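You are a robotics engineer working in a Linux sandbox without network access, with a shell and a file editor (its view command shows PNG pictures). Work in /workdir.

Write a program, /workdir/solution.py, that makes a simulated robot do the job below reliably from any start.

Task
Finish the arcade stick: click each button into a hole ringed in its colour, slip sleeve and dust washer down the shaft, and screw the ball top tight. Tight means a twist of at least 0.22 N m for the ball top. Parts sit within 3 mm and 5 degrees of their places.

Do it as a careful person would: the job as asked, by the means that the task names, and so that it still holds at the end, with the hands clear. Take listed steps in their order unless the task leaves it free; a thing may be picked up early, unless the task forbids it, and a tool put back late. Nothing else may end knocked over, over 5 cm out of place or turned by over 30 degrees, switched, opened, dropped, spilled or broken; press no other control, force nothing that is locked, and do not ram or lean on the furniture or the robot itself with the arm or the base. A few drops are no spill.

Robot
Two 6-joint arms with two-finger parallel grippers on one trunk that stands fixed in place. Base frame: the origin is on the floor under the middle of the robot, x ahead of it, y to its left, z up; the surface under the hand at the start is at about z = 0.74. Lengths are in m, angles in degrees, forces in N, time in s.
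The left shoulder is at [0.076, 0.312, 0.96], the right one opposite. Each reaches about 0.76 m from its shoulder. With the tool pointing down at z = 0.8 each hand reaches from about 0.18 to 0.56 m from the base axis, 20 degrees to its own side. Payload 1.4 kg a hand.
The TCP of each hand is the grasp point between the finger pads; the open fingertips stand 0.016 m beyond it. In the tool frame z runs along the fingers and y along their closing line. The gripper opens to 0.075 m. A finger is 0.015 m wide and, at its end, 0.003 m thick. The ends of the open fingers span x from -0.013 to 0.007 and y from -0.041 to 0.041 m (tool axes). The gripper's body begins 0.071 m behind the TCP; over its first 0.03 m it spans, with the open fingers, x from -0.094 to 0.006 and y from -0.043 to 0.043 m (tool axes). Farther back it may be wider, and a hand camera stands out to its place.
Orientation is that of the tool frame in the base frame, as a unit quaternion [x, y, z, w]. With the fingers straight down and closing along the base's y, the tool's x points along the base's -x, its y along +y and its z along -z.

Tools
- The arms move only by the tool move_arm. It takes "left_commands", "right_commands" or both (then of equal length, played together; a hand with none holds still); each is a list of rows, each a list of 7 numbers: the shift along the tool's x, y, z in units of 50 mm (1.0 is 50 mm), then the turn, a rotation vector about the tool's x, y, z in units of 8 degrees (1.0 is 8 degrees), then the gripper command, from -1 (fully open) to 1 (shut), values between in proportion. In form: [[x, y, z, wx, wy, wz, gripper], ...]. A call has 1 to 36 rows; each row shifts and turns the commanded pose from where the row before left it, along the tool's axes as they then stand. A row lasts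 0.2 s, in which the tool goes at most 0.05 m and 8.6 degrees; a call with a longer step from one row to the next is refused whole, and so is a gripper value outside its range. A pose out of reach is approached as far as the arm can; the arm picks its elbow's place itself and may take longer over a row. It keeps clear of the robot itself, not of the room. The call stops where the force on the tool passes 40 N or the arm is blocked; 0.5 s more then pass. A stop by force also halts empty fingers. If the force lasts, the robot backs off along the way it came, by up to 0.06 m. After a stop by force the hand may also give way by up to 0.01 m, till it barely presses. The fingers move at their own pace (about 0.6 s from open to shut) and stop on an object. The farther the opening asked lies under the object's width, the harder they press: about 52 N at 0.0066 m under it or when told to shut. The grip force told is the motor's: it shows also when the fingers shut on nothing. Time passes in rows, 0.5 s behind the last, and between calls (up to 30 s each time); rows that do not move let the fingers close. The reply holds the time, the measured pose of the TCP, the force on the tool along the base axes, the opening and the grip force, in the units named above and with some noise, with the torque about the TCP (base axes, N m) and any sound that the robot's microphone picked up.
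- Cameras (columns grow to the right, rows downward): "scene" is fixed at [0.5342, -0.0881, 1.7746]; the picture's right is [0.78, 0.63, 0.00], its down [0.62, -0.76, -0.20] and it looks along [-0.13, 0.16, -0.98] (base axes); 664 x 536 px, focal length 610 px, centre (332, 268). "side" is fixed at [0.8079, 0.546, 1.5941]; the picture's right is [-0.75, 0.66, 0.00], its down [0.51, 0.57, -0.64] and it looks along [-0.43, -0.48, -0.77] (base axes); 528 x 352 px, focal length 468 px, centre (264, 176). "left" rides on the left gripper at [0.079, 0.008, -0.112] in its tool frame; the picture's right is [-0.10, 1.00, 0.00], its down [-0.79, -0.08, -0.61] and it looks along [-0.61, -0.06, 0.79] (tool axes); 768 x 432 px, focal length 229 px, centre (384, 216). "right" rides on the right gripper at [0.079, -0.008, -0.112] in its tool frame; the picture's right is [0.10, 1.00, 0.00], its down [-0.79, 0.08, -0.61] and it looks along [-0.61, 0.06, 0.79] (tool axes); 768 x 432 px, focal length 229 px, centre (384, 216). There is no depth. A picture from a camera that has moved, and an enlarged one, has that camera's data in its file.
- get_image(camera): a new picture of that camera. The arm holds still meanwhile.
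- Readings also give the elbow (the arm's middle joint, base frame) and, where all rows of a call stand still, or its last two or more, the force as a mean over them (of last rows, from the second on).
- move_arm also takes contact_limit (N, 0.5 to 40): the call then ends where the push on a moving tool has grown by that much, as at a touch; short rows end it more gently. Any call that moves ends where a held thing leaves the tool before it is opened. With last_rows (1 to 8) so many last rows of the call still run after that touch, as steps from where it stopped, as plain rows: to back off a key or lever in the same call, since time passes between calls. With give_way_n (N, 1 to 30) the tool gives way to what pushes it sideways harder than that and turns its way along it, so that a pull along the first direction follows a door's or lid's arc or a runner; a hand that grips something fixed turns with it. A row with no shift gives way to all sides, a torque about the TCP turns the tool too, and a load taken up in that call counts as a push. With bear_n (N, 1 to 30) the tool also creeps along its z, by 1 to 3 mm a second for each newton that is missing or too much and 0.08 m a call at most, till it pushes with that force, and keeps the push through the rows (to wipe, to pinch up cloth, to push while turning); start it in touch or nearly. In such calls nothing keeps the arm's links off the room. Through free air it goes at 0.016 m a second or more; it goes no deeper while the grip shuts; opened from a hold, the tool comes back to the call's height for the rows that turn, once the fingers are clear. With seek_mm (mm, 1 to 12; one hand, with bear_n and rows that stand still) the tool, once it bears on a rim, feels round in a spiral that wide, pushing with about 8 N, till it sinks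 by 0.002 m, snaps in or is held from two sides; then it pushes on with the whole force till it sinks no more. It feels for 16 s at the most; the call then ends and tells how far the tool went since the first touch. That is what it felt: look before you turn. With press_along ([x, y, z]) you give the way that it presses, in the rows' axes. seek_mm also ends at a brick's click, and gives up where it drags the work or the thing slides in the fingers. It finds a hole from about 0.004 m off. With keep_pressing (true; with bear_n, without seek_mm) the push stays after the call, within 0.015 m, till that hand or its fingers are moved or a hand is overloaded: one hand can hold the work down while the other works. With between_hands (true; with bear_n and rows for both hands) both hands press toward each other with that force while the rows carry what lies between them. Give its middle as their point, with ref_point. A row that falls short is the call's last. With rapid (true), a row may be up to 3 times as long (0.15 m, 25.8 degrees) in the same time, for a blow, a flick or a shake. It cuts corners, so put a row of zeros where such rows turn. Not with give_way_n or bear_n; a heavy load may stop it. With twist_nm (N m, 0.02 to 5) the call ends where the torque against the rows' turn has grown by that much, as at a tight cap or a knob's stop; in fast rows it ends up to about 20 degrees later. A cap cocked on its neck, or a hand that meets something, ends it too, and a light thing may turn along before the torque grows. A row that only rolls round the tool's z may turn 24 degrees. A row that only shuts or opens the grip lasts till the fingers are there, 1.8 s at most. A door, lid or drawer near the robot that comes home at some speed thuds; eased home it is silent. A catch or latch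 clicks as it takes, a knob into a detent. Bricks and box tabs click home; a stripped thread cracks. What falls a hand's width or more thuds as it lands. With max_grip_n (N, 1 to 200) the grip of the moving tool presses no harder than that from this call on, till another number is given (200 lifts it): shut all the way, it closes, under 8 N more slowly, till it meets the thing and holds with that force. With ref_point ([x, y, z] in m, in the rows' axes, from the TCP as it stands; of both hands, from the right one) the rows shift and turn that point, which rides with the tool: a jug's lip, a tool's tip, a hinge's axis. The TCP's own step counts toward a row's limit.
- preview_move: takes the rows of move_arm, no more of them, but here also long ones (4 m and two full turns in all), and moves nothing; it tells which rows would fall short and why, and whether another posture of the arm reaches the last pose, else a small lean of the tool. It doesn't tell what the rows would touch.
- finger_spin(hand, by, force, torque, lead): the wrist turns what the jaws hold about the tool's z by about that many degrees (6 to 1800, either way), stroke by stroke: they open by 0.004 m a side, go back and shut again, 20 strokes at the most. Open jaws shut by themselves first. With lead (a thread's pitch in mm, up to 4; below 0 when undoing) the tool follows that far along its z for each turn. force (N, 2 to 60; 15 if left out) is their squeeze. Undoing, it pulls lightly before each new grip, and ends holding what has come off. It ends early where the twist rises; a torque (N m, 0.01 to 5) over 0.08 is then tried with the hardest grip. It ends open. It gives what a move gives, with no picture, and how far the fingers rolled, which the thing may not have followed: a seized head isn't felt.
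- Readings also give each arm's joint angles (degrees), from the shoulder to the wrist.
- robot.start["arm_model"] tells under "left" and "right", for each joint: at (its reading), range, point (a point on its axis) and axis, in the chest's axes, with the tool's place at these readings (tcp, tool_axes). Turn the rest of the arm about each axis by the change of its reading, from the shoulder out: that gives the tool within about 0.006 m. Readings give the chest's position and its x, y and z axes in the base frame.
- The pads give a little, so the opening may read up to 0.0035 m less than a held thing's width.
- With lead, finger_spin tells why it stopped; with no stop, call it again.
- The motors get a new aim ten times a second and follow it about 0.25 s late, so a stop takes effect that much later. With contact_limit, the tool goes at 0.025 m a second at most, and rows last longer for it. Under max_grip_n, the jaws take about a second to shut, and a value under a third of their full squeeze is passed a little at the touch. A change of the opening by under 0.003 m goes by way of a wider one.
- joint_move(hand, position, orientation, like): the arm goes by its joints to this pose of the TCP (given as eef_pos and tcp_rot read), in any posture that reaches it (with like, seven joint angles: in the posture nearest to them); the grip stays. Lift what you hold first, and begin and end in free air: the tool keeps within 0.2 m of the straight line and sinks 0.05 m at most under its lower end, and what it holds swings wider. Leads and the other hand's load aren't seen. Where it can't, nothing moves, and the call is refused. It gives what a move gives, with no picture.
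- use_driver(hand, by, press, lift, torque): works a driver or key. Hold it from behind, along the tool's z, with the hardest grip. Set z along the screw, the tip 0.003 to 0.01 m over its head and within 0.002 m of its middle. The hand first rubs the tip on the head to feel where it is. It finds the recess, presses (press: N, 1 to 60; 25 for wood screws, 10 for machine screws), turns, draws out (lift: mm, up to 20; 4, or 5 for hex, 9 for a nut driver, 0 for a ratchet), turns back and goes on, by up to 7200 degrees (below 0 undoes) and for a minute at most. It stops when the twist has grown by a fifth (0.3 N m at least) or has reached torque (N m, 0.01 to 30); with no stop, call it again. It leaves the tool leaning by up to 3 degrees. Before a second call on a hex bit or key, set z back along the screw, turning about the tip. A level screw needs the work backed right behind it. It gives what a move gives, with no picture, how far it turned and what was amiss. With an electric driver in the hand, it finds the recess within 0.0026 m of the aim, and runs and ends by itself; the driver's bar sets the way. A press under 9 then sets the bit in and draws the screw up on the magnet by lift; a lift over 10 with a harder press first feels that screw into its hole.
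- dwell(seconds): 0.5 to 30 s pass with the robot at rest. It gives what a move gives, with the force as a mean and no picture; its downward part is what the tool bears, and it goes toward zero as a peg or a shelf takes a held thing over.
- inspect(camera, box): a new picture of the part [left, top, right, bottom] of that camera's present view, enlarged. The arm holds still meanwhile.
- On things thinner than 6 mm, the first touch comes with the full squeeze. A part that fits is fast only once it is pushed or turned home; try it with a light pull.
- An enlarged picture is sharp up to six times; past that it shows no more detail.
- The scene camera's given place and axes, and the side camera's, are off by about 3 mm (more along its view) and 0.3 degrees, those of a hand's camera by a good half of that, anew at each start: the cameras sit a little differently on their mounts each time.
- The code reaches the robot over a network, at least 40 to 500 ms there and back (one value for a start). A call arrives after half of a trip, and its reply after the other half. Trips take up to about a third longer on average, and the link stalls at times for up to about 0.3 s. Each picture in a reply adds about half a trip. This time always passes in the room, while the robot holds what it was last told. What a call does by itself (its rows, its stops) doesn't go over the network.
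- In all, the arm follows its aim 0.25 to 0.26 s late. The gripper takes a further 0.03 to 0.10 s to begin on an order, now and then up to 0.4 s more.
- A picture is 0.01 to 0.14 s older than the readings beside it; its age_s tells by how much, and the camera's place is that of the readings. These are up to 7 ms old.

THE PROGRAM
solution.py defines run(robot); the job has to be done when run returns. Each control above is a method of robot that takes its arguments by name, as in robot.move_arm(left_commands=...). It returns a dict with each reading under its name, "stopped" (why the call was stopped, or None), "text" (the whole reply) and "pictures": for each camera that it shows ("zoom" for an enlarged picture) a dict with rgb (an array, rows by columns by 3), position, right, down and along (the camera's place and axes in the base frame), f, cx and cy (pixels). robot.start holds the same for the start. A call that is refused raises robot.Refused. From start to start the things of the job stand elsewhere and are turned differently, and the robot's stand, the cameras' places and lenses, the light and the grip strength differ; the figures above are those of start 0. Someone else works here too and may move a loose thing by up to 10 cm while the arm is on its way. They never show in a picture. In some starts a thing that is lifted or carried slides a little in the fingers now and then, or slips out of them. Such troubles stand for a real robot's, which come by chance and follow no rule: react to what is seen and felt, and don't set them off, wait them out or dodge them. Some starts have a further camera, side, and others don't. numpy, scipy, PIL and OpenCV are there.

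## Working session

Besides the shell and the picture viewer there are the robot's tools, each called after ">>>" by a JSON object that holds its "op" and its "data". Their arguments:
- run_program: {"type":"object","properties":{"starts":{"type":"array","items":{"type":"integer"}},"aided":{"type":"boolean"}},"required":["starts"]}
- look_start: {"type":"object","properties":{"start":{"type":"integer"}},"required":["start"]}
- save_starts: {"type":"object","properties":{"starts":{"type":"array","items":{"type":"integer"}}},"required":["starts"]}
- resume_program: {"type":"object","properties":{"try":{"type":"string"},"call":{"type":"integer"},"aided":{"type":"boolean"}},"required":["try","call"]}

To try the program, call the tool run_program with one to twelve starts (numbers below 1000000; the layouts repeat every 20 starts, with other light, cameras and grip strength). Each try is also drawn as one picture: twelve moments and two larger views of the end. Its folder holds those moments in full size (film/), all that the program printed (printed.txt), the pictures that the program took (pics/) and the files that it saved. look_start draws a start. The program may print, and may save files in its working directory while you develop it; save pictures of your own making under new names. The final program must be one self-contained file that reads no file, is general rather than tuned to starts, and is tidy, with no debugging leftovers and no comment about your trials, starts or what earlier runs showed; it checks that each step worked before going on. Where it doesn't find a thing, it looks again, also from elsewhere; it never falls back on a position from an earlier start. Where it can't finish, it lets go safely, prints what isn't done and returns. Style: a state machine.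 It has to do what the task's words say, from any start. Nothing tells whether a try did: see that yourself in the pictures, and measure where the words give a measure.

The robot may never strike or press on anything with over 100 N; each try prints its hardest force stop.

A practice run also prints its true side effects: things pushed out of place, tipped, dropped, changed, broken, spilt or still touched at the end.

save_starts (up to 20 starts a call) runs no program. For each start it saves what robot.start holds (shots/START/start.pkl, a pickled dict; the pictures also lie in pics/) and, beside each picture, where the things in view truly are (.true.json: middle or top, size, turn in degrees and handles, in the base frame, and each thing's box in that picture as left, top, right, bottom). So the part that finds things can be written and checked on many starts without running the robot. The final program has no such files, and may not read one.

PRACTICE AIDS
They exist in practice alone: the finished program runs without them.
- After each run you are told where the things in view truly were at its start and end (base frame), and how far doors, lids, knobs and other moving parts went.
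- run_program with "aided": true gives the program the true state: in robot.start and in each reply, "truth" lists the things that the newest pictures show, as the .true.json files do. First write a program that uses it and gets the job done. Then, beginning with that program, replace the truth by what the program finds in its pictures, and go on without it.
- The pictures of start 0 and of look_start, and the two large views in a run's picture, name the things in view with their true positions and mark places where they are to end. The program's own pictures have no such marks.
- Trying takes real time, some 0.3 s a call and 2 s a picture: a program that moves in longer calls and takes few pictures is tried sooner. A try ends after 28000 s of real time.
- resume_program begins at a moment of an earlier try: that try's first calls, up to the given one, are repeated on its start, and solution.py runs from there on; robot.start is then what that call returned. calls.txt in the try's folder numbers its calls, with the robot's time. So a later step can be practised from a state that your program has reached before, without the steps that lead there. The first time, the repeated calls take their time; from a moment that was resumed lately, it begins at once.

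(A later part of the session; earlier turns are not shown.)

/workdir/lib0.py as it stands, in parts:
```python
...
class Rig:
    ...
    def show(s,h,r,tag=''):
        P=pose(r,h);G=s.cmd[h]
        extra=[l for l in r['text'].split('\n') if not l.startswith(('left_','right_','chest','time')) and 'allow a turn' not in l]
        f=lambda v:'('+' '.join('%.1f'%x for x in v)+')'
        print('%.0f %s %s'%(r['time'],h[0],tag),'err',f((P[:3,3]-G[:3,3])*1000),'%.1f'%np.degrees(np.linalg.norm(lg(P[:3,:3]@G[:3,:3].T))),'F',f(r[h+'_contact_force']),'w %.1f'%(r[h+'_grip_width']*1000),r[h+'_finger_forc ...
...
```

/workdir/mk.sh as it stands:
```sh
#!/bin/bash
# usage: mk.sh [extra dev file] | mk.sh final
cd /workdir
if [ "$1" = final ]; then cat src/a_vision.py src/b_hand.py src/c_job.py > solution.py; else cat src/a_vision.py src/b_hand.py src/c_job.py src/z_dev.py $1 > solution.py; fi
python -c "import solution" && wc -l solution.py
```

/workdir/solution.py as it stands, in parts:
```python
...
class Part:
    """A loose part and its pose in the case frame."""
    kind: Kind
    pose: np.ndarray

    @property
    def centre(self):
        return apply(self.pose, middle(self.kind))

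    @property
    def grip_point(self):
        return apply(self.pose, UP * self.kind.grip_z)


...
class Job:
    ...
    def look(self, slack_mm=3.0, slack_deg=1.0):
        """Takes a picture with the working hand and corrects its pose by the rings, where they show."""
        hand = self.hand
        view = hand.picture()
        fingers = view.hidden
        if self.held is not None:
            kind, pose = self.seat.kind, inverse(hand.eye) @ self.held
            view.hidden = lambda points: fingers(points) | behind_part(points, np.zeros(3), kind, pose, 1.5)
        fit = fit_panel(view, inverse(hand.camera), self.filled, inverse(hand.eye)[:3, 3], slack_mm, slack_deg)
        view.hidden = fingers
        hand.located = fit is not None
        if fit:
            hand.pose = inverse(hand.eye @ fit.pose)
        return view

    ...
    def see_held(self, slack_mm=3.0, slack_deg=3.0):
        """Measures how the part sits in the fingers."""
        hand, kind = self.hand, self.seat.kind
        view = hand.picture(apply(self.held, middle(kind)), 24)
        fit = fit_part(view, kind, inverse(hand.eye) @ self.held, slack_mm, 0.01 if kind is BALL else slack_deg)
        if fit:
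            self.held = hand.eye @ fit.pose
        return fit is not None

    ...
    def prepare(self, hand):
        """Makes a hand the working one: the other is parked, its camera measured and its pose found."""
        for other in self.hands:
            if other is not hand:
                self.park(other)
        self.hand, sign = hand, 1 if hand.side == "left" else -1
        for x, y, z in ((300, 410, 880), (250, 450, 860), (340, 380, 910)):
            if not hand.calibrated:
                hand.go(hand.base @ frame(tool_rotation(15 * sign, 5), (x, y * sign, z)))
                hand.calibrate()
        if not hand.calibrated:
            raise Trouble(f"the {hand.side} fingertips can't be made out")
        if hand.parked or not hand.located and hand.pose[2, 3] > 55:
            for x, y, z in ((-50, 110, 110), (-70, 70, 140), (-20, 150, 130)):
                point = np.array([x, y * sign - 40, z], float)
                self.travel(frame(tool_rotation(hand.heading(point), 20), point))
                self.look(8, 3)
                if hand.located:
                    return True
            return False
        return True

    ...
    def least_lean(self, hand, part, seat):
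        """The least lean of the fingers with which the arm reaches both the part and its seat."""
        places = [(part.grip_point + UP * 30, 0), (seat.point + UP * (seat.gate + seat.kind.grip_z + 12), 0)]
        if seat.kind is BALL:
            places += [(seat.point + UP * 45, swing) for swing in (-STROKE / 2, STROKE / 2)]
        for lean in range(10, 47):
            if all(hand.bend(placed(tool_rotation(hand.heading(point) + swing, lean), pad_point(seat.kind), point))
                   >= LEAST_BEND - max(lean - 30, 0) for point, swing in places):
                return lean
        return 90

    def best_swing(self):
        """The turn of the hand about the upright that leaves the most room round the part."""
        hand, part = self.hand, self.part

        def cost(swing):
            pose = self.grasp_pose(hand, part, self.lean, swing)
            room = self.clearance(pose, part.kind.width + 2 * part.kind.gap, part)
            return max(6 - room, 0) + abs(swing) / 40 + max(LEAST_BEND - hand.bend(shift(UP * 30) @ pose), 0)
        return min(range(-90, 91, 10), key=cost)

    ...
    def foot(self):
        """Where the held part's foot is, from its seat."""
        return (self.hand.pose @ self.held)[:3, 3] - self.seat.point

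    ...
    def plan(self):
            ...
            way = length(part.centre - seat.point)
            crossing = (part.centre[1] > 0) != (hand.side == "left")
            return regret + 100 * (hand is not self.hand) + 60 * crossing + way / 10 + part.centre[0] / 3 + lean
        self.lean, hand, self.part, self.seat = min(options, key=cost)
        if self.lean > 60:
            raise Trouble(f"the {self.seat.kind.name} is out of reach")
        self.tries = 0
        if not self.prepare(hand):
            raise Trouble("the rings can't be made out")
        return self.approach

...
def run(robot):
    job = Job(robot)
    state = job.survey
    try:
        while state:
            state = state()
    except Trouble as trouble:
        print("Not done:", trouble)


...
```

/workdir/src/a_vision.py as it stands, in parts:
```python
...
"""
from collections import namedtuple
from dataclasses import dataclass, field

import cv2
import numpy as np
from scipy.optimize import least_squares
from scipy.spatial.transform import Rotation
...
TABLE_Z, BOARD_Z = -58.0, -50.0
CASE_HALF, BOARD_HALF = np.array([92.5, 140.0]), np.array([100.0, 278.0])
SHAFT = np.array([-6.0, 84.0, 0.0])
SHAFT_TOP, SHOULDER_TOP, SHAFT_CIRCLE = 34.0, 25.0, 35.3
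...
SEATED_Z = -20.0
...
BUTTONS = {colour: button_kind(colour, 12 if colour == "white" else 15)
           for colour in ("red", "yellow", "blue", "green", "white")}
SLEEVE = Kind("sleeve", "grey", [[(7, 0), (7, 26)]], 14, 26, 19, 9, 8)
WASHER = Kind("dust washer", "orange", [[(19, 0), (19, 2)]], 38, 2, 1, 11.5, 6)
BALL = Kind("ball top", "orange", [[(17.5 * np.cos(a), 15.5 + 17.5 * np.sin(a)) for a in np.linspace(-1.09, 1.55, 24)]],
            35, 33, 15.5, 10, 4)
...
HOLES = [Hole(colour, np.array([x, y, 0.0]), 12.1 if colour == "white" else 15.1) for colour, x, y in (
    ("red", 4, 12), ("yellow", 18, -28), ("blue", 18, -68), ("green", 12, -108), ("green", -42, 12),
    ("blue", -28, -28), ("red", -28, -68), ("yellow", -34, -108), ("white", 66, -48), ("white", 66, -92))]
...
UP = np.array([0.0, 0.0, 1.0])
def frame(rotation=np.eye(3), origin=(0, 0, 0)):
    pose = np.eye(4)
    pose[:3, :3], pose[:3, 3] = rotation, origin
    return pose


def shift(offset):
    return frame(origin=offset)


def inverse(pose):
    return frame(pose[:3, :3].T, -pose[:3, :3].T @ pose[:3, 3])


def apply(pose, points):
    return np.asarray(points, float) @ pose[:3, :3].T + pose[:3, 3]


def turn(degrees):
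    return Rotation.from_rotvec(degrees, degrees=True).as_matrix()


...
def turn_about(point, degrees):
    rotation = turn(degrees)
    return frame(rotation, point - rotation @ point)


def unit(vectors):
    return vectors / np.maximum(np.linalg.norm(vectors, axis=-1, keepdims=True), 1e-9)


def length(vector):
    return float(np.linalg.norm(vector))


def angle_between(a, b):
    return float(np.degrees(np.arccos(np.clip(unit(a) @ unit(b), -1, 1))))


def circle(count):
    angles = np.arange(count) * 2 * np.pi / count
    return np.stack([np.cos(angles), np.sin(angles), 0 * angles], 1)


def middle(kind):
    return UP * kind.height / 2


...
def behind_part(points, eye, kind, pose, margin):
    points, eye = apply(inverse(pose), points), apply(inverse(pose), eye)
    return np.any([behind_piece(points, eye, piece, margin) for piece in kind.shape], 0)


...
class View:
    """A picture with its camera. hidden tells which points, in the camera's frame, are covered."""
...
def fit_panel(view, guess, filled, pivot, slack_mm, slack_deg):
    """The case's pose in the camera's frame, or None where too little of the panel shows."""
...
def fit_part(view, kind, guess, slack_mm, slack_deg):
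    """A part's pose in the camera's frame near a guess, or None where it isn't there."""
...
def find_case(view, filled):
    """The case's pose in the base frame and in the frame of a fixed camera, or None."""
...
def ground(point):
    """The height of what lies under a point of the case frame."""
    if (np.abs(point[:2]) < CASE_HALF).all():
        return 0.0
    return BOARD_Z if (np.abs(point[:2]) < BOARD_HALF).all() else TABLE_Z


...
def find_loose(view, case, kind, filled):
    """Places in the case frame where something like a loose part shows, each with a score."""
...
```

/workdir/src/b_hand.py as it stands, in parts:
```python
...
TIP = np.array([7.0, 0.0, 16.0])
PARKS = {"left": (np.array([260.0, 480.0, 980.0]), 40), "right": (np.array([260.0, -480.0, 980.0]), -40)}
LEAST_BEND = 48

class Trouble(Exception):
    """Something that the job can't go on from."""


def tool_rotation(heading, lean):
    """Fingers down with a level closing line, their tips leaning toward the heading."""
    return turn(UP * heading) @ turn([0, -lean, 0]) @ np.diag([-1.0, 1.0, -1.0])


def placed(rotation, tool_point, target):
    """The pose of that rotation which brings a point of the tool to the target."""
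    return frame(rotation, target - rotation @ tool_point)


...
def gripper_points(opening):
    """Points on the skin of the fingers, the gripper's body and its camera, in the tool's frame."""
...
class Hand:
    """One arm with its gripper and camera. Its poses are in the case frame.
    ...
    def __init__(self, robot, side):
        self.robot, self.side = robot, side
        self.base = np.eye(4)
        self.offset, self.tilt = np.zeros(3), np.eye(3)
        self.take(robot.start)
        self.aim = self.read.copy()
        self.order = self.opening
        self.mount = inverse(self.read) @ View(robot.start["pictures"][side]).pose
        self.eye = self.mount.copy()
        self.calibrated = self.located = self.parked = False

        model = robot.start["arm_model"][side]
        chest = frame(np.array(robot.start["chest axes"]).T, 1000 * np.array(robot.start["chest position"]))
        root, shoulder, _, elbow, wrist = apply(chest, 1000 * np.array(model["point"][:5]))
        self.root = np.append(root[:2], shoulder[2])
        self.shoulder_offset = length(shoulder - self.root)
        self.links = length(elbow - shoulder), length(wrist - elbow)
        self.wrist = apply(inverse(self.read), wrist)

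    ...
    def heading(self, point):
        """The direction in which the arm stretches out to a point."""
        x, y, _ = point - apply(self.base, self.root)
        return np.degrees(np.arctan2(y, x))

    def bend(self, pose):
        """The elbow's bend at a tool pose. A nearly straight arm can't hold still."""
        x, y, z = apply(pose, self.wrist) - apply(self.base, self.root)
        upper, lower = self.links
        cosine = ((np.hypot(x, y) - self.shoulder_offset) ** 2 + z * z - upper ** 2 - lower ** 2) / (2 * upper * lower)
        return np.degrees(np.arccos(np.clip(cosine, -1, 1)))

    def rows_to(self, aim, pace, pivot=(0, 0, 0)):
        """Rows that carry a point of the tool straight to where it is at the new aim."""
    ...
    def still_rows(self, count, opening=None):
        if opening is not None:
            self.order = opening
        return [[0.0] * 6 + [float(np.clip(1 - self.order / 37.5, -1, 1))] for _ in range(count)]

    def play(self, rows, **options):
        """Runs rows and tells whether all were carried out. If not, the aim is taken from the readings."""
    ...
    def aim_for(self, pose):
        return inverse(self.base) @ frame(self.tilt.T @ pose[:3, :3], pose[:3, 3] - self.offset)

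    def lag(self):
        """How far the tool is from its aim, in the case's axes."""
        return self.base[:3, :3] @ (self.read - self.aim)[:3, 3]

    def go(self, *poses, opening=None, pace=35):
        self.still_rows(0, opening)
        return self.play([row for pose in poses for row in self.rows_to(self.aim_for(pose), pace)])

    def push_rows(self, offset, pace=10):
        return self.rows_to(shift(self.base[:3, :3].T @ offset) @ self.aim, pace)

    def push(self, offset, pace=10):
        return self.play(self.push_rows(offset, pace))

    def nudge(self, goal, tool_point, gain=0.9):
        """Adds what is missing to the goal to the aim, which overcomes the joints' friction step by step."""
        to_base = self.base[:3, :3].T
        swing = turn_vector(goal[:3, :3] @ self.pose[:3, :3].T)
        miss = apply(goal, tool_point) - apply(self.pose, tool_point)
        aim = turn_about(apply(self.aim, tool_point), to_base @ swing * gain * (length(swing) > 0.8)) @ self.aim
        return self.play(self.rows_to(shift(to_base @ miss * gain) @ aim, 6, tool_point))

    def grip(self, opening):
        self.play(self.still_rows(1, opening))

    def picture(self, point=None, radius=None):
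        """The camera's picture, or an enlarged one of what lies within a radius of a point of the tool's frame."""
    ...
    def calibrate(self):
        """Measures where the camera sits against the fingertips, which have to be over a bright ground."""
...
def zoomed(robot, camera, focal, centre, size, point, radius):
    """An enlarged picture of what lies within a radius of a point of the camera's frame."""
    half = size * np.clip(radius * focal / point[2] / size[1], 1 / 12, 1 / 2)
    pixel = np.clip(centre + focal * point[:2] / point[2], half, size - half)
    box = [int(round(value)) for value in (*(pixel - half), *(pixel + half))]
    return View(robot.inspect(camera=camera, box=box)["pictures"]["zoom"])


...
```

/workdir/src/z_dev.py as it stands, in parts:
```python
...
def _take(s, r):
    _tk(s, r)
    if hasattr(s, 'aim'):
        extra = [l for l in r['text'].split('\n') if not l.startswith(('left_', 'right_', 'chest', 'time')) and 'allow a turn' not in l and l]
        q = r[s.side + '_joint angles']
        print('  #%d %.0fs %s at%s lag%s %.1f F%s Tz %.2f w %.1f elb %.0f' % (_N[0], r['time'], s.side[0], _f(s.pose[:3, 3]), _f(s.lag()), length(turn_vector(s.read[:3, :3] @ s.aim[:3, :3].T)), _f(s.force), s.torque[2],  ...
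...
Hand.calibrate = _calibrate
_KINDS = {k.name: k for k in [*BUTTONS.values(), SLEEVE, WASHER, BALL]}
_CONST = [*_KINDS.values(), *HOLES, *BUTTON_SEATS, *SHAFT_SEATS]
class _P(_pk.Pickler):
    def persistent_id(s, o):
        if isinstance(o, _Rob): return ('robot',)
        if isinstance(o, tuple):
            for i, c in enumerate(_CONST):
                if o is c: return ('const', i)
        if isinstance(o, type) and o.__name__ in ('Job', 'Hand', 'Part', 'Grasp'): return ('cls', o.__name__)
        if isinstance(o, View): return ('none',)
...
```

```bash
cd /workdir && cp -r src src_bak1 && python - <<'E'
s=open('src/a_vision.py').read()
s=s.replace("from collections import namedtuple\nfrom dataclasses import dataclass, field\n","from collections import Counter, namedtuple\nfrom dataclasses import dataclass\n")
s=s.replace("from scipy.optimize import least_squares","from scipy.optimize import least_squares, linear_sum_assignment")
open('src/a_vision.py','w').write(s)
s=open('src/b_hand.py').read()
s=s.replace('''PARKS = {"left": (np.array([260.0, 480.0, 980.0]), 40), "right": (np.array([260.0, -480.0, 980.0]), -40)}
''','')
s=s.replace('''    """Something that the job can't go on from."""''','''    """A step didn't work."""''')
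s=s.replace('''        self.robot, self.side = robot, side
''','''        self.robot, self.side, self.sign = robot, side, 1 if side == "left" else -1
''')
s=s.replace('''    def go(self, *poses, opening=None, pace=35):
        self.still_rows(0, opening)
        return self.play([row for pose in poses for row in self.rows_to(self.aim_for(pose), pace)])

    def push_rows(self, offset, pace=10):
        return self.rows_to(shift(self.base[:3, :3].T @ offset) @ self.aim, pace)

    def push(self, offset, pace=10):
        return self.play(self.push_rows(offset, pace))
''','''    def go(self, *poses, opening=None, pace=35, pivot=(0, 0, 0), **options):
        self.still_rows(0, opening)
        return self.play([row for pose in poses for row in self.rows_to(self.aim_for(pose), pace, pivot)], **options)

    def push(self, *offsets, pace=10):
        """Shifts the aim to each of the offsets from where it is now."""
        aims = [shift(self.base[:3, :3].T @ offset) @ self.aim for offset in offsets]
        return self.play([row for aim in aims for row in self.rows_to(aim, pace)])

    def stir(self, radius):
        """Circles outward and back in, so that a part that is pressed on a rim finds its way in."""
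        return self.push(*(np.tile(circle(6), (5, 1)) * radius * np.sin(np.linspace(0.3, np.pi, 30))[:, None]))

    def twist(self, degrees, tool_point):
        """Turns the aim about the upright through a point of the tool and waits for the arm."""
        aim = turn_about(apply(self.aim, tool_point), UP * degrees) @ self.aim
        return self.play(self.rows_to(aim, 10, tool_point) + self.still_rows(2))
''')
s=s.replace('''    def grip(self, opening):
        self.play(self.still_rows(1, opening))''','''    def grip(self, opening, **options):
        self.play(self.still_rows(1, opening), **options)''')
open('src/b_hand.py','w').write(s)
E
cat > src/c_job.py <<'E'


# ---------------------------------------------------------------------------------- the job

@dataclass(eq=False)
class Part:
    """A loose part and its pose in the case frame."""
    kind: Kind
    pose: np.ndarray

    @property
    def centre(self):
        return apply(self.pose, middle(self.kind))

    @property
    def grip_point(self):
        return apply(self.pose, UP * self.kind.grip_z)


@dataclass(eq=False)
class Seat:
    """Where a part goes. Its foot is lined up at the height gate, within tolerance, and let go at release."""
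    kind: Kind
    point: np.ndarray
    gate: float
    release: float
    tolerance: float
    hole: Hole = None


BUTTON_SEATS = [Seat(BUTTONS[hole.colour], hole.centre, 3, -11, 1.1, hole) for hole in HOLES]
SHAFT_SEATS = [Seat(SLEEVE, SHAFT, SHAFT_TOP + 2.5, 13, 0.8),
               Seat(WASHER, SHAFT, SLEEVE.height + 2.5, 8, 0.8),
               Seat(BALL, SHAFT, SHAFT_TOP + 2.5, SHAFT_TOP - 3.5, 0.7)]
TIGHTENING_TORQUE = 0.36
SETBACKS_PER_SEAT = 5


def pad_point(kind):
    return np.array([1.0, 0.0, kind.pad_z])


def box_distance(points, centre, half):
    out = np.abs(points - centre) - half
    return np.linalg.norm(np.maximum(out, 0), axis=1) + np.minimum(out.max(1), 0)


def post_distance(points, centre, radius, half_height):
    flat = np.column_stack([np.linalg.norm((points - centre)[:, :2], axis=1), points[:, 2] - centre[2]])
    return box_distance(flat, 0, np.array([radius, half_height]))


class Job:
    """The state machine. Each state is a method that returns the next state or raises Trouble."""

    def __init__(self, robot):
        self.robot = robot
        self.hands = [Hand(robot, side) for side in ("left", "right")]
        self.todo = BUTTON_SEATS + SHAFT_SEATS
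        self.filled, self.loose, self.misses = [], [], []
        self.setbacks = Counter()
        found = find_case(View(robot.start["pictures"]["scene"]), [])
        self.case = found[0] if found else np.eye(4)
        self.hand = self.part = self.seat = self.held = None
        self.lean = self.swing = self.friction = 0.0
        self.tries = 0

    def work(self, state):
        while state:
            try:
                state = state()
            except (Trouble, self.robot.Refused) as trouble:
                print(f"Setback in {state.__name__}: {trouble}")
                self.setbacks[self.seat] += 1
                state = self.report if state == self.finish else self.finish if state == self.retreat else self.retreat

    # ------------------------------------------------------------------ seeing

    def look(self, slack_mm=3.0, slack_deg=1.0):
        """Takes a picture with the working hand and corrects its pose by the rings, where they show."""
        hand = self.hand
        view = hand.picture()
        fingers = view.hidden
        if self.held is not None:
            kind, pose = self.seat.kind, inverse(hand.eye) @ self.held
            view.hidden = lambda points: fingers(points) | behind_part(points, np.zeros(3), kind, pose, 1.5)
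        fit = fit_panel(view, inverse(hand.camera), self.filled, inverse(hand.eye)[:3, 3], slack_mm, slack_deg)
        view.hidden = fingers
        hand.located = fit is not None
        if fit:
            hand.pose = inverse(hand.eye @ fit.pose)
        return view

    def locate(self):
        """Finds the hand's pose at a place from which the rings have to show."""
        for slack_mm, slack_deg in ((3, 1), (10, 2)):
            self.look(slack_mm, slack_deg)
            if self.hand.located:
                return
        raise Trouble("the rings aren't where they were")

    def see_part(self, slack_mm):
        """Corrects the pose of the part that is to be picked up. Tells whether it is there."""
        hand, part = self.hand, self.part
        view = hand.picture(apply(inverse(hand.pose), part.centre), 22 + slack_mm)
        fit = fit_part(view, part.kind, inverse(hand.camera) @ part.pose, slack_mm, 2)
        if fit:
            part.pose = hand.camera @ fit.pose
        return fit is not None

    def see_held(self):
        """Measures how the part sits in the fingers."""
        hand, kind = self.hand, self.seat.kind
        if hand.opening < kind.width - 6:
            self.held = None
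            raise Trouble(f"the {kind.name} has slipped out of the fingers")
        view = hand.picture(apply(self.held, middle(kind)), 25)
        best = None
        for slack_mm, slack_deg in ((3, 3), (8, 15)):
            fit = fit_part(view, kind, inverse(hand.eye) @ self.held, slack_mm, 0.01 if kind is BALL else slack_deg)
            if fit and (not best or fit.share > best.share):
                best = fit
            if best and best.share > 0.75:
                break
        if not best:
            raise Trouble(f"the {kind.name} can't be made out in the fingers")
        self.held = hand.eye @ best.pose

    def see_placed(self, height):
        """The height of the part's foot on its seat's axis, near an expected one, or None if it isn't there."""
        hand, kind, point = self.hand, self.seat.kind, self.seat.point
        guess = shift(point + UP * height)
        view = hand.picture(apply(inverse(hand.pose) @ guess, middle(kind)), 28)
        fingers, to_case = view.hidden, hand.camera
        view.hidden = lambda points: fingers(points) | (apply(to_case, points)[:, 2] < -0.5)
        fit = fit_part(view, kind, inverse(to_case) @ guess, 4, 0.01 if kind is BALL else 2)
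        if not fit:
            return None
        rise = middle(kind) if not self.seat.hole else UP * kind.grip_z
        eye, sight = to_case[:3, 3], apply(to_case @ fit.pose, rise) - to_case[:3, 3]
        nearest = eye + sight * ((point - eye)[:2] @ sight[:2]) / (sight[:2] @ sight[:2]) - point
        return nearest[2] - rise[2] if length(nearest[:2]) < 2.5 else None

    def collect(self, views):
        """Adds the likeliest sightings of the parts that are still wanted to the loose ones."""
        for kind in (*BUTTONS.values(), WASHER, BALL, SLEEVE):
            wanted = sum(seat.kind is kind for seat in self.todo) - sum(part.kind is kind for part in self.loose)
            sightings = [(score - 0.2 * sum(length(point - miss) < 15 for miss in self.misses), point)
                         for view, case in views if wanted for score, point in find_loose(view, case, kind, self.filled)]
            for score, point in sorted(sightings, key=lambda sighting: -sighting[0]):
                part = Part(kind, shift(point))
                apart = all(length(part.centre - other.centre) > 0.6 * other.kind.width for other in self.loose)
                if kind is SLEEVE and ground(point) == 0:
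                    continue
                if wanted and apart and score > 0.25:
                    self.loose.append(part)
                    wanted -= 1

    # ------------------------------------------------------------------ moving

    def beside_board(self, hand, x, y, z, lean):
        """A pose beyond the hand's own end of the board, with x and z in the base frame."""
        return hand.base @ frame(tool_rotation(0, lean), (x, self.case[1, 3] + hand.sign * y, z))

    def park(self, hand):
        if not hand.parked:
            goal = self.beside_board(hand, 255, 390, 960, 5)
            hand.parked = hand.go(shift(UP * max(goal[2, 3] - 55 - hand.pose[2, 3], 0)) @ hand.pose, goal)

    def posts(self):
        """What stands up from the panel and the board: centre, radius and half height of each."""
        posts = [(SHAFT, 7, SHAFT_TOP)] + [(hole.centre, hole.radius, 8) for hole in self.filled]
        return posts + [(part.centre, part.kind.width / 2, part.kind.height / 2 + 2)
                        for part in self.loose if part is not self.part]

    def travel(self, goal, opening=None):
        """Goes up, across and down, just high enough for the fingers and their load to pass over everything."""
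        hand = self.hand
        way = np.linspace(hand.pose[:3, 3], goal[:3, 3], 25)
        tops = [centre[2] + half for centre, radius, half in self.posts()
                if np.linalg.norm((way - centre)[:, :2], axis=1).min() < radius + 45]
        below = 18 if self.held is None else length(self.held[:3, 3]) + 3
        height = max(tops + [4]) + 11 + below
        above = [shift(UP * max(height - pose[2, 3], 0)) @ pose for pose in (hand.pose, goal)]
        arrived = hand.go(*above, goal, opening=opening, pace=35 if self.held is None else 25)
        if self.held is not None and hand.opening < self.seat.kind.width - 6:
            self.held = None
            raise Trouble(f"the {self.seat.kind.name} has slipped out of the fingers")
        if not arrived or length(hand.lag()) > 12:
            raise Trouble("the hand didn't get through")

    def take_up(self, hand):
        """Makes a hand the working one: the other is parked, its camera measured and its pose found."""
        for other in self.hands:
            if other is not hand:
                self.park(other)
        fresh = hand.parked or hand is not self.hand
        self.hand = hand
        for place in ((300, 370, 880), (250, 390, 860), (330, 350, 910)):
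            if not hand.calibrated:
                hand.go(self.beside_board(hand, *place, 5))
                hand.calibrate()
        if not hand.calibrated:
            raise Trouble(f"the {hand.side} fingertips can't be made out")
        for x, y, z in ((-50, 110, 110), (-70, 70, 140), (-20, 150, 130)) if fresh else ():
            point = np.array([x, y * hand.sign - 40, z], float)
            self.travel(frame(tool_rotation(hand.heading(point), 20), point))
            self.look(8, 3)
            if hand.located:
                return
        if fresh:
            raise Trouble("the rings can't be made out")

    def clearance(self, pose, opening):
        """How far the gripper stays from the case, the shaft and the other parts."""
        points = apply(pose, gripper_points(opening))
        distances = [box_distance(points, UP * -30, np.append(CASE_HALF, 30))]
        return min(distance.min() for distance in distances + [post_distance(points, *post) for post in self.posts()])

    def grasp_pose(self, swing):
        rotation = tool_rotation(self.hand.heading(self.part.centre) + swing, self.lean)
        return placed(rotation, pad_point(self.part.kind), self.part.grip_point)

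    def best_swing(self):
        """The turn of the hand about the upright that leaves the most room round the part."""
        kind = self.part.kind

        def cost(swing):
            pose = self.grasp_pose(swing)
            room = self.clearance(pose, kind.width + 2 * kind.gap)
            return max(6 - room, 0) + abs(swing) / 40 + max(LEAST_BEND - self.hand.bend(shift(UP * 30) @ pose), 0)
        return min(range(-90, 91, 10), key=cost)

    @staticmethod
    def least_lean(hand, part, seat):
        """The least lean of the fingers with which the arm reaches both the part and its seat."""
        places = [(part.grip_point + UP * 30, 0), (seat.point + UP * (seat.gate + seat.kind.grip_z + 12), 0)]
        if seat.kind is BALL:
            places += [(seat.point + UP * 45, swing) for swing in (-45, 45)]
        for lean in range(10, 47):
            if all(hand.bend(placed(tool_rotation(hand.heading(point) + swing, lean), pad_point(seat.kind), point))
                   >= LEAST_BEND - max(lean - 30, 0) for point, swing in places):
                return lean
        return 90

    def held_pose(self, foot):
        """The tool's pose that has the held part upright with its foot at a point."""
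        rotation = tool_rotation(self.hand.heading(foot), self.lean)
        axis = rotation @ self.held[:3, 2]
        rotation = turn(unit(np.cross(axis, UP)) * angle_between(axis, UP)) @ rotation
        return placed(rotation, self.held[:3, 3], foot)

    def steer(self, height, gain=0.9):
        """Moves the held part's foot toward a height over its seat."""
        self.hand.nudge(self.held_pose(self.seat.point + UP * height), self.held[:3, 3], gain)

    def foot(self):
        """Where the held part's foot is, from its seat."""
        return (self.hand.pose @ self.held)[:3, 3] - self.seat.point

    def round_ball(self, height, *swings):
        """Poses of the tool, at these turns about the shaft, with the pads at the middle of the ball."""
        return [placed(tool_rotation(self.hand.heading(SHAFT) + swing, self.lean), pad_point(BALL),
                       SHAFT + UP * (height + BALL.grip_z)) for swing in swings]

    def stroke(self, height, start, end, **options):
        swings = np.linspace(start, end, int(abs(end - start) / 31) + 2)[1:]
        return self.hand.go(*self.round_ball(height, *swings), pace=10, pivot=pad_point(BALL), **options)

    def done(self):
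        self.todo.remove(self.seat)
        if self.seat.hole:
            self.filled.append(self.seat.hole)
        return self.plan

    # ------------------------------------------------------------------ states

    def survey(self):
        """Finds the case and the loose parts from above, with the hands out of the way."""
        for hand in self.hands:
            self.park(hand)
        self.loose = []
        for camera in [name for name in ("scene", "side") if name in self.robot.start["pictures"]]:
            view = View(self.robot.get_image(camera=camera)["pictures"][camera])
            found = find_case(view, self.filled)
            if not found:
                continue
            if not self.loose:
                self.case = found[0]
                for hand in self.hands:
                    hand.base = inverse(self.case)
            tiles = [zoomed(self.robot, camera, view.focal, view.centre, view.size, apply(found[1], (0, y, BOARD_Z)), 170)
                     for y in (-225, 0, 225)]
            self.collect([(tile, found[1]) for tile in tiles])
            if len(self.loose) == len(self.todo):
                break
        return self.plan

    def plan(self):
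        """Chooses the next seat, the part for it and the hand. The buttons come first, in any order."""
        seats = [seat for seat in self.todo if seat.hole and self.setbacks[seat] < SETBACKS_PER_SEAT]
        seats = seats or [seat for seat in self.todo if not seat.hole][:1]
        if not seats or self.setbacks[seats[0]] >= SETBACKS_PER_SEAT:
            return self.finish
        efforts, ways = np.full((len(seats), len(self.loose)), 1e6), {}
        for row, seat in enumerate(seats):
            for column, part in enumerate(self.loose):
                for hand in self.hands if part.kind is seat.kind else ():
                    lean = self.least_lean(hand, part, seat)
                    effort = lean ** 2 + 150 * (part.centre[1] * hand.sign < 0) + length(part.centre - seat.point) ** 2 / 1000
                    if lean < 90 and effort < efforts[row, column]:
                        efforts[row, column], ways[row, column] = effort, (hand, part, seat, lean)
        choices = [ways[pair] for pair in zip(*linear_sum_assignment(efforts)) if pair in ways]
        if not choices:
            self.seat = seats[0]
            raise Trouble(f"no {self.seat.kind.name} is in sight and in reach")
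        hand, self.part, self.seat, self.lean = min(
            choices, key=lambda way: (self.setbacks[way[2]], way[0] is not self.hand, way[1].centre[0]))
        self.tries = 0
        self.take_up(hand)
        return self.approach

    def approach(self):
        part, kind = self.part, self.part.kind
        self.swing = self.best_swing()
        for room in (110, 30) if ground(part.centre) == TABLE_Z else (30,):
            hover = shift(UP * (kind.height - kind.grip_z + room)) @ self.grasp_pose(self.swing)
            self.travel(hover, kind.width + 2 * kind.gap)
            if not self.see_part(14):
                self.misses.append(part.pose[:3, 3])
                raise Trouble(f"the {kind.name} isn't where it was seen")
        return self.grasp

    def grasp(self):
        hand, part, kind = self.hand, self.part, self.part.kind
        pad = pad_point(kind)
        stages = [(0, 1.3 if kind is WASHER else 2.5)]
        if not self.seat.hole:
            stages.insert(0, (kind.height - kind.grip_z + 9, 6))
        for height, tolerance in stages:
            for step in range(6):
                hand.nudge(shift(UP * height) @ self.grasp_pose(self.swing), pad, 0.9 if step else 1.0)
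                if not self.see_part(4):
                    raise Trouble(f"the {kind.name} isn't where it was seen")
                miss = apply(hand.pose, pad) - part.grip_point - UP * height
                if length(miss[:2]) < 2.4 and abs(miss[2]) < tolerance:
                    break
            else:
                if length(miss) > tolerance + 2.5:
                    raise Trouble(f"the fingers don't get round the {kind.name}")
        hand.grip(0, max_grip_n=200)
        if abs(hand.opening - kind.width + 1) > 3:
            raise Trouble(f"the grip missed the {kind.name}")
        self.held = inverse(hand.pose) @ shift(part.pose[:3, 3])
        self.held[1, 3] -= apply(self.held, UP * kind.grip_z)[1]
        self.loose.remove(part)
        return self.carry

    def carry(self):
        self.travel(self.held_pose(self.seat.point + UP * (14 if self.seat.hole else SHAFT_TOP + 12)))
        self.see_held()
        return self.line_up

    def line_up(self):
        seat, checked = self.seat, False
        for step in range(16):
            self.locate()
            tolerance = seat.tolerance + 0.05 * step
            if not checked and length(self.foot()[:2]) < tolerance and abs(self.foot()[2] - seat.gate) < 2.5:
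                self.see_held()
                checked = True
            foot = self.foot()
            if length(foot[:2]) < tolerance and abs(foot[2] - seat.gate) < 2.5:
                return self.insert
            self.steer(seat.gate + (8 if length(foot[:2]) > 3.5 else 0.3 * max(foot[2] - seat.gate - 10, 0)))
        raise Trouble("the hand doesn't settle over the seat")

    def insert(self):
        hand, seat, stirred = self.hand, self.seat, False
        for step in range(8):
            height = self.foot()[2]
            if height < seat.release + 2.5:
                return self.press if seat.hole else self.screw if seat.kind is BALL else self.let_down
            if hand.lag()[2] < 6:
                self.steer(max(height - (10 if step else 7.5), seat.release), 1.0)
            elif not stirred:
                stirred = hand.stir(3.5)
            else:
                break
            self.locate()
        self.tries += 1
        if self.tries > 3:
            raise Trouble(f"the {seat.kind.name} doesn't go on")
        hand.go(self.held_pose(seat.point + UP * (seat.gate + 10)), pace=8)
        self.see_held()
        return self.line_up

    def let_down(self):
        """Lets the sleeve or the washer slide the rest of the way and checks that it lies on the panel."""
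        hand, kind = self.hand, self.seat.kind
        hand.grip(kind.width + 10)
        self.held = None
        hand.push(UP * 30, pace=15)
        self.locate()
        height = self.see_placed(0)
        if height is None or height > 2.5:
            raise Trouble(f"the {kind.name} isn't down on the panel")
        return self.done()

    def press(self):
        """Lets the button drop into its hole and clicks it home with the shut fingertips."""
        hand, seat = self.hand, self.seat
        hand.grip(seat.kind.width + 5)
        self.held = None
        rotation, tip = hand.pose[:3, :3], TIP - (1.5, 0, 0)

        def tip_at(height):
            return placed(rotation, tip, seat.point + UP * height)
        hand.go(tip_at(26), pace=12)
        hand.grip(0)
        self.locate()
        hand.nudge(tip_at(12), tip, 1.0)
        for depth in (20, 10, 10):
            hand.push(-UP * depth, pace=4)
            clicked = "snap" in hand.heard
            if clicked:
                break
        hand.go(tip_at(30), opening=45, pace=15)
        self.locate()
        height = self.see_placed(SEATED_Z)
        if height is None or height > SEATED_Z + (2.5 if clicked else 0.7):
            raise Trouble(f"the {seat.kind.name} hasn't clicked in")
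        return self.done()

    def screw(self):
        """Runs the ball down its thread, stroke by stroke, till the twist rises."""
        hand, height, torques = self.hand, SHAFT_TOP - 3, []
        reach = max(swing for swing in range(30, 91, 5) if swing == 30 or min(
            hand.bend(pose) for pose in self.round_ball(height, -swing, swing)) >= LEAST_BEND - 3)
        self.stroke(height - 3, 0, reach, max_grip_n=15)
        for count in range(int(12 * 180 / reach)):
            free = self.stroke(height - 4, reach, -reach, twist_nm=0.2)
            torques += [hand.torque[2]] * free
            hand.grip(BALL.width + 11)
            self.held = None
            self.locate()
            if not free or count % 3 == 0:
                height = self.see_placed(height - 0.5)
                if height is None:
                    raise Trouble("the ball top isn't on the shaft")
            if not free and height < SHOULDER_TOP + 1.5:
                self.friction = max(np.median(torques or [0.15]), 0)
                return self.tighten
            self.stroke(height - 2, -reach if free else 0, reach)
            hand.grip(0)
        raise Trouble("the ball top doesn't run down its thread")

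    def tighten(self):
        """Turns the ball on in small steps till the wrist bears the torque, over and above its own friction."""
        hand = self.hand
        for _ in range(3):
            self.stroke(SHOULDER_TOP - 2, 0, 30)
            hand.grip(0, max_grip_n=200)
            torques = [0.0]
            while len(torques) < 20 and np.mean(torques[-2:]) < TIGHTENING_TORQUE:
                hand.twist(-3, pad_point(BALL))
                torques.append(hand.torque[2] - self.friction)
            hand.grip(BALL.width + 14)
            self.locate()
            if np.mean(torques[-2:]) >= TIGHTENING_TORQUE and self.see_placed(SHOULDER_TOP) is not None:
                return self.done()
        raise Trouble("the ball top doesn't get tight")

    def retreat(self):
        """Puts a held part back where it came from and lifts the hand clear, to begin that step anew."""
        hand = self.hand
        if hand and not hand.parked:
            if self.held is not None:
                hand.push(UP * 20)
                self.travel(self.held_pose(self.part.pose[:3, 3] - UP * 2))
                self.held = None
            hand.grip(min(hand.opening + 12, 75))
            hand.go(shift(UP * max(100 - hand.pose[2, 3], 0)) @ hand.pose, pace=20)
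        return self.survey

    def finish(self):
        for hand in self.hands:
            if not hand.parked:
                hand.grip(min(hand.opening + 12, 75))
                self.park(hand)
        return self.report

    def report(self):
        print("Not done: " + ", ".join(seat.kind.name for seat in self.todo) if self.todo else "The arcade stick is finished.")


def run(robot):
    job = Job(robot)
    job.work(job.survey)
E
python - <<'E'
s=open('/workdir/src/z_dev.py').read()
s=s.replace("        if isinstance(o, tuple):\n","        if isinstance(o, (tuple, Seat)):\n")
s=s.replace("('Job', 'Hand', 'Part', 'Grasp')","('Job', 'Hand', 'Part', 'Grasp', 'Seat')")
s=s.replace("_KINDS = {","""_sp = Job.see_placed
def _see_placed(s, h):
    r = _sp(s, h); print('    placed', h, '->', r); return r
Job.see_placed = _see_placed
_KINDS = {""")
s=s.replace("'allow a turn' not in l and l]","'allow a turn' not in l and l and 'of its own' not in l]")
open('/workdir/src/z_dev.py','w').write(s)
E
cd /workdir && ./mk.sh && sed -n 1,200p src/z_dev.py | grep -n "_wrap" 
```

```text
1329 solution.py
77:def _wrap(name):
91:    if hasattr(_fn, '__code__') and _fn.__code__.co_firstlineno >= _FIRST and _fn.__code__.co_argcount == 1: _wrap(_name)
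```

>>> {"op": "run_program", "data": {"starts": [20,21,22,23]}}

```text
start 20: the program ran to its end; ended at 932 s after 676 calls; force stops 0; side effects: none; picture: runs/012_start20/film.png
truly, at the start (base frame, m): arcade stick case middle [0.486, 0.047, 0.79], turned -88.0 degrees; shaft sleeve middle [0.557, 0.255, 0.761], turned 92.0 degrees; dust washer middle [0.543, 0.303, 0.76], turned 92.0 degrees; red arcade button middle [0.491, -0.143, 0.762], turned 92.0 degrees; green arcade button middle [0.413, 0.234, 0.762], turned 92.0 degrees; yellow arcade button middle [0.429, -0.209, 0.762], turned 92.0 degrees; blue arcade button middle [0.475, 0.301, 0.762], turned 92.0 degrees; blue arcade button middle [0.427, -0.145, 0.762], turned 92.0 degrees; red arcade button middle [0.411, 0.298, 0.762], turned 92.0 degrees; green arcade button middle [0.477, 0.237, 0.762], turned 92.0 degrees; yellow arcade button middle [0.493, -0.207, 0.762], turned 92.0 degrees; white arcade button middle [0.553, -0.141, 0.762], turned 92.0 degrees; white arcade button middle [0.555, -0.205, 0.762], turned 92.0 degrees; ball top middle [0.528, 0.223, 0.764], turned 92.0 degrees
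truly, at the end (base frame, m): arcade stick case middle [0.486, 0.048, 0.79], turned -88.0 degrees; shaft sleeve middle [0.476, 0.133, 0.811], turned 67.0 degrees; dust washer middle [0.476, 0.133, 0.799], turned 71.0 degrees; red arcade button middle [0.461, -0.021, 0.792], turned 107.0 degrees; green arcade button middle [0.444, 0.058, 0.792], turned 71.0 degrees; yellow arcade button middle [0.457, -0.062, 0.792], turned 109.0 degrees; blue arcade button middle [0.459, 0.019, 0.792], turned 58.0 degrees; blue arcade button middle [0.507, -0.019, 0.792], turned 102.0 degrees; red arcade button middle [0.49, 0.06, 0.792], turned 65.0 degrees; green arcade button middle [0.503, -0.06, 0.792], turned 62.0 degrees; yellow arcade button middle [0.505, 0.021, 0.792], turned 117.0 degrees; white arcade button middle [0.554, 0.002, 0.793], turned 106.0 degrees; white arcade button middle [0.556, -0.041, 0.792], turned 108.0 degrees; ball top middle [0.477, 0.132, 0.84], turned -30.0 degrees

start 21: the program ran to its end; ended at 767 s after 701 calls; force stops 0; side effects: none; picture: runs/012_start21/film.png
truly, at the start (base frame, m): arcade stick case middle [0.455, 0.077, 0.79], turned -88.0 degrees; shaft sleeve middle [0.527, 0.284, 0.761], turned 92.0 degrees; dust washer middle [0.514, 0.333, 0.76], turned 92.0 degrees; red arcade button middle [0.458, -0.113, 0.762], turned 92.0 degrees; green arcade button middle [0.384, 0.266, 0.762], turned 92.0 degrees; yellow arcade button middle [0.396, -0.178, 0.762], turned 92.0 degrees; blue arcade button middle [0.446, 0.331, 0.762], turned 92.0 degrees; blue arcade button middle [0.394, -0.114, 0.762], turned 92.0 degrees; red arcade button middle [0.382, 0.33, 0.762], turned 92.0 degrees; green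 arcade button middle [0.448, 0.267, 0.762], turned 92.0 degrees; yellow arcade button middle [0.46, -0.177, 0.762], turned 92.0 degrees; white arcade button middle [0.52, -0.111, 0.762], turned 92.0 degrees; white arcade button middle [0.522, -0.175, 0.762], turned 92.0 degrees; ball top middle [0.498, 0.254, 0.764], turned 92.0 degrees; kit board middle [0.455, 0.077, 0.751], turned -88.0 degrees
truly, at the end (base frame, m): arcade stick case middle [0.455, 0.078, 0.79], turned -89.0 degrees; shaft sleeve middle [0.448, 0.163, 0.811], turned 73.0 degrees; dust washer middle [0.448, 0.163, 0.799], turned 68.0 degrees; red arcade button middle [0.429, 0.009, 0.792], turned 106.0 degrees; green arcade button middle [0.413, 0.089, 0.792], turned 67.0 degrees; yellow arcade button middle [0.424, -0.031, 0.792], turned 109.0 degrees; blue arcade button middle [0.428, 0.049, 0.792], turned 53.0 degrees; blue arcade button middle [0.475, 0.011, 0.792], turned 99.0 degrees; red arcade button middle [0.459, 0.09, 0.792], turned 59.0 degrees; green arcade button middle [0.47, -0.03, 0.792], turned 58.0 degrees; yellow arcade button middle [0.474, 0.051, 0.792], turned 114.0 degrees; white arcade button middle [0.52, -0.11, 0.762], turned 92.0 degrees; white arcade button middle [0.521, -0.166, 0.762], turned 91.0 degrees; ball top middle [0.447, 0.163, 0.84], turned -22.0 degrees

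start 22: the program ran to its end; ended at 854 s after 681 calls; force stops 0; side effects: none; picture: runs/012_start22/film.png
truly, at the start (base frame, m): arcade stick case middle [0.481, -0.024, 0.79], turned -88.0 degrees; shaft sleeve middle [0.551, 0.184, 0.761], turned 92.0 degrees; dust washer middle [0.537, 0.232, 0.76], turned 92.0 degrees; red arcade button middle [0.487, -0.214, 0.762], turned 92.0 degrees; green arcade button middle [0.408, 0.163, 0.762], turned 92.0 degrees; yellow arcade button middle [0.426, -0.281, 0.762], turned 92.0 degrees; blue arcade button middle [0.469, 0.229, 0.762], turned 92.0 degrees; blue arcade button middle [0.423, -0.217, 0.762], turned 92.0 degrees; red arcade button middle [0.405, 0.227, 0.762], turned 92.0 degrees; green arcade button middle [0.472, 0.165, 0.762], turned 92.0 degrees; yellow arcade button middle [0.49, -0.278, 0.762], turned 92.0 degrees; white arcade button middle [0.549, -0.212, 0.762], turned 92.0 degrees; white arcade button middle [0.552, -0.276, 0.762], turned 92.0 degrees; ball top middle [0.522, 0.152, 0.764], turned 92.0 degrees
truly, at the end (base frame, m): arcade stick case middle [0.481, -0.024, 0.79], turned -88.0 degrees; shaft sleeve middle [0.472, 0.061, 0.811], turned 43.0 degrees; dust washer middle [0.471, 0.061, 0.799], turned 71.0 degrees; red arcade button middle [0.456, -0.093, 0.792], turned 107.0 degrees; green arcade button middle [0.498, -0.132, 0.792], turned 49.0 degrees; yellow arcade button middle [0.452, -0.133, 0.792], turned 113.0 degrees; blue arcade button middle [0.455, -0.053, 0.792], turned 60.0 degrees; blue arcade button middle [0.502, -0.091, 0.792], turned 115.0 degrees; red arcade button middle [0.485, -0.012, 0.792], turned 68.0 degrees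; green arcade button middle [0.439, -0.014, 0.792], turned 71.0 degrees; yellow arcade button middle [0.501, -0.051, 0.792], turned 121.0 degrees; white arcade button middle [0.549, -0.212, 0.762], turned 92.0 degrees; white arcade button middle [0.554, -0.297, 0.762], turned 96.0 degrees; ball top middle [0.472, 0.061, 0.84], turned 109.0 degrees

start 23: the program ran to its end; ended at 425 s after 436 calls; force stops 0; side effects: none; picture: runs/012_start23/film.png
truly, at the start (base frame, m): arcade stick case middle [0.433, 0.048, 0.79], turned -88.0 degrees; shaft sleeve middle [0.504, 0.256, 0.761], turned 92.0 degrees; dust washer middle [0.49, 0.304, 0.76], turned 92.0 degrees; red arcade button middle [0.437, -0.142, 0.762], turned 92.0 degrees; green arcade button middle [0.36, 0.236, 0.762], turned 92.0 degrees; yellow arcade button middle [0.376, -0.208, 0.762], turned 92.0 degrees; blue arcade button middle [0.422, 0.302, 0.762], turned 92.0 degrees; blue arcade button middle [0.373, -0.144, 0.762], turned 92.0 degrees; red arcade button middle [0.358, 0.3, 0.762], turned 92.0 degrees; green arcade button middle [0.424, 0.238, 0.762], turned 92.0 degrees; yellow arcade button middle [0.44, -0.206, 0.762], turned 92.0 degrees; white arcade button middle [0.499, -0.14, 0.762], turned 92.0 degrees; white arcade button middle [0.502, -0.203, 0.762], turned 92.0 degrees; ball top middle [0.475, 0.225, 0.764], turned 92.0 degrees; kit board middle [0.433, 0.048, 0.751], turned -88.0 degrees
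truly, at the end (base frame, m): arcade stick case middle [0.433, 0.048, 0.79], turned -88.0 degrees; shaft sleeve middle [0.504, 0.256, 0.761], turned 92.0 degrees; dust washer middle [0.49, 0.304, 0.76], turned 92.0 degrees; red arcade button middle [0.407, -0.021, 0.792], turned 108.0 degrees; green arcade button middle [0.391, 0.059, 0.792], turned 68.0 degrees; yellow arcade button middle [0.403, -0.061, 0.792], turned 111.0 degrees; blue arcade button middle [0.406, 0.019, 0.792], turned 52.0 degrees; blue arcade button middle [0.453, -0.019, 0.792], turned 101.0 degrees; red arcade button middle [0.437, 0.06, 0.792], turned 59.0 degrees; green arcade button middle [0.449, -0.059, 0.792], turned 59.0 degrees; yellow arcade button middle [0.452, 0.021, 0.792], turned 117.0 degrees; white arcade button middle [0.499, -0.14, 0.762], turned 92.0 degrees; white arcade button middle [0.502, -0.203, 0.762], turned 92.0 degrees; ball top middle [0.475, 0.225, 0.764], turned 92.0 degrees; red t-shirt middle [0.627, 0.503, 0.809], its own corners (two of the hem, then the upper outer ends) [[0.785, 0.544, 0.798], [0.783, 0.453, 0.8], [0.68, 0.402, 0.809], [0.684, 0.602, 0.808]], the middle of its top edge [0.807, 0.499, 0.785], 28% lying open; teal t-shirt middle [0.627, 0.503, 0.789], its own corners (two of the hem, then the upper outer ends) [[0.785, 0.544, 0.786], [0.783, 0.453, 0.787], [0.68, 0.402, 0.788], [0.684, 0.602, 0.788]], the middle of its top edge [0.81, 0.499, 0.781], 29% lying open
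```

```bash
cd /workdir; for d in runs/01[2-5]*; do echo $d; grep -v '^$' $d/printed.txt | grep -E 'Setback|Not done|finished|END|Trace|Error'; done
```

```text
runs/012_start20
Setback in press: the blue button hasn't clicked in
Setback in grasp: the white button isn't where it was seen
Setback in grasp: the blue button isn't where it was seen
Setback in grasp: the white button isn't where it was seen
Setback in grasp: the fingers don't get round the blue button
Setback in press: the rings aren't where they were
Setback in grasp: the fingers don't get round the blue button
Setback in grasp: the fingers don't get round the white button
Setback in grasp: the fingers don't get round the blue button
Setback in grasp: the white button isn't where it was seen
Not done: blue button, white button
END calls 676 wall 1142
runs/012_start21
Setback in press: the blue button hasn't clicked in
Setback in grasp: the white button isn't where it was seen
Setback in grasp: the white button isn't where it was seen
Setback in grasp: the fingers don't get round the blue button
Setback in grasp: the white button isn't where it was seen
Setback in grasp: the white button isn't where it was seen
Setback in grasp: the fingers don't get round the blue button
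Setback in grasp: the white button isn't where it was seen
Setback in grasp: the white button isn't where it was seen
Setback in line_up: the white button can't be made out in the fingers
Setback in grasp: the white button isn't where it was seen
Setback in grasp: the fingers don't get round the blue button
Setback in grasp: the white button isn't where it was seen
Setback in grasp: the white button isn't where it was seen
Setback in approach: the blue button isn't where it was seen
Not done: blue button, white button, white button
END calls 701 wall 915
runs/012_start22
Setback in approach: the blue button isn't where it was seen
Setback in line_up: the white button can't be made out in the fingers
Setback in grasp: the white button isn't where it was seen
Setback in grasp: the white button isn't where it was seen
Setback in line_up: the white button can't be made out in the fingers
Setback in grasp: the white button isn't where it was seen
Setback in line_up: the white button can't be made out in the fingers
Setback in grasp: the white button isn't where it was seen
Setback in carry: the white button can't be made out in the fingers
Setback in grasp: the white button isn't where it was seen
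Setback in grasp: the white button isn't where it was seen
Not done: white button, white button
END calls 681 wall 991
runs/012_start23
Setback in grasp: the white button isn't where it was seen
Setback in grasp: the white button isn't where it was seen
Setback in grasp: the white button isn't where it was seen
Setback in grasp: the white button isn't where it was seen
Setback in grasp: the white button isn't where it was seen
Setback in grasp: the white button isn't where it was seen
Setback in grasp: the white button isn't where it was seen
Setback in grasp: the white button isn't where it was seen
Setback in grasp: the white button isn't where it was seen
Setback in grasp: the white button isn't where it was seen
Setback in grasp: the sleeve isn't where it was seen
Setback in grasp: the sleeve isn't where it was seen
Setback in grasp: the sleeve isn't where it was seen
Setback in grasp: the sleeve isn't where it was seen
Setback in grasp: the sleeve isn't where it was seen
Not done: white button, white button, sleeve, dust washer, ball top
END calls 436 wall 464
```

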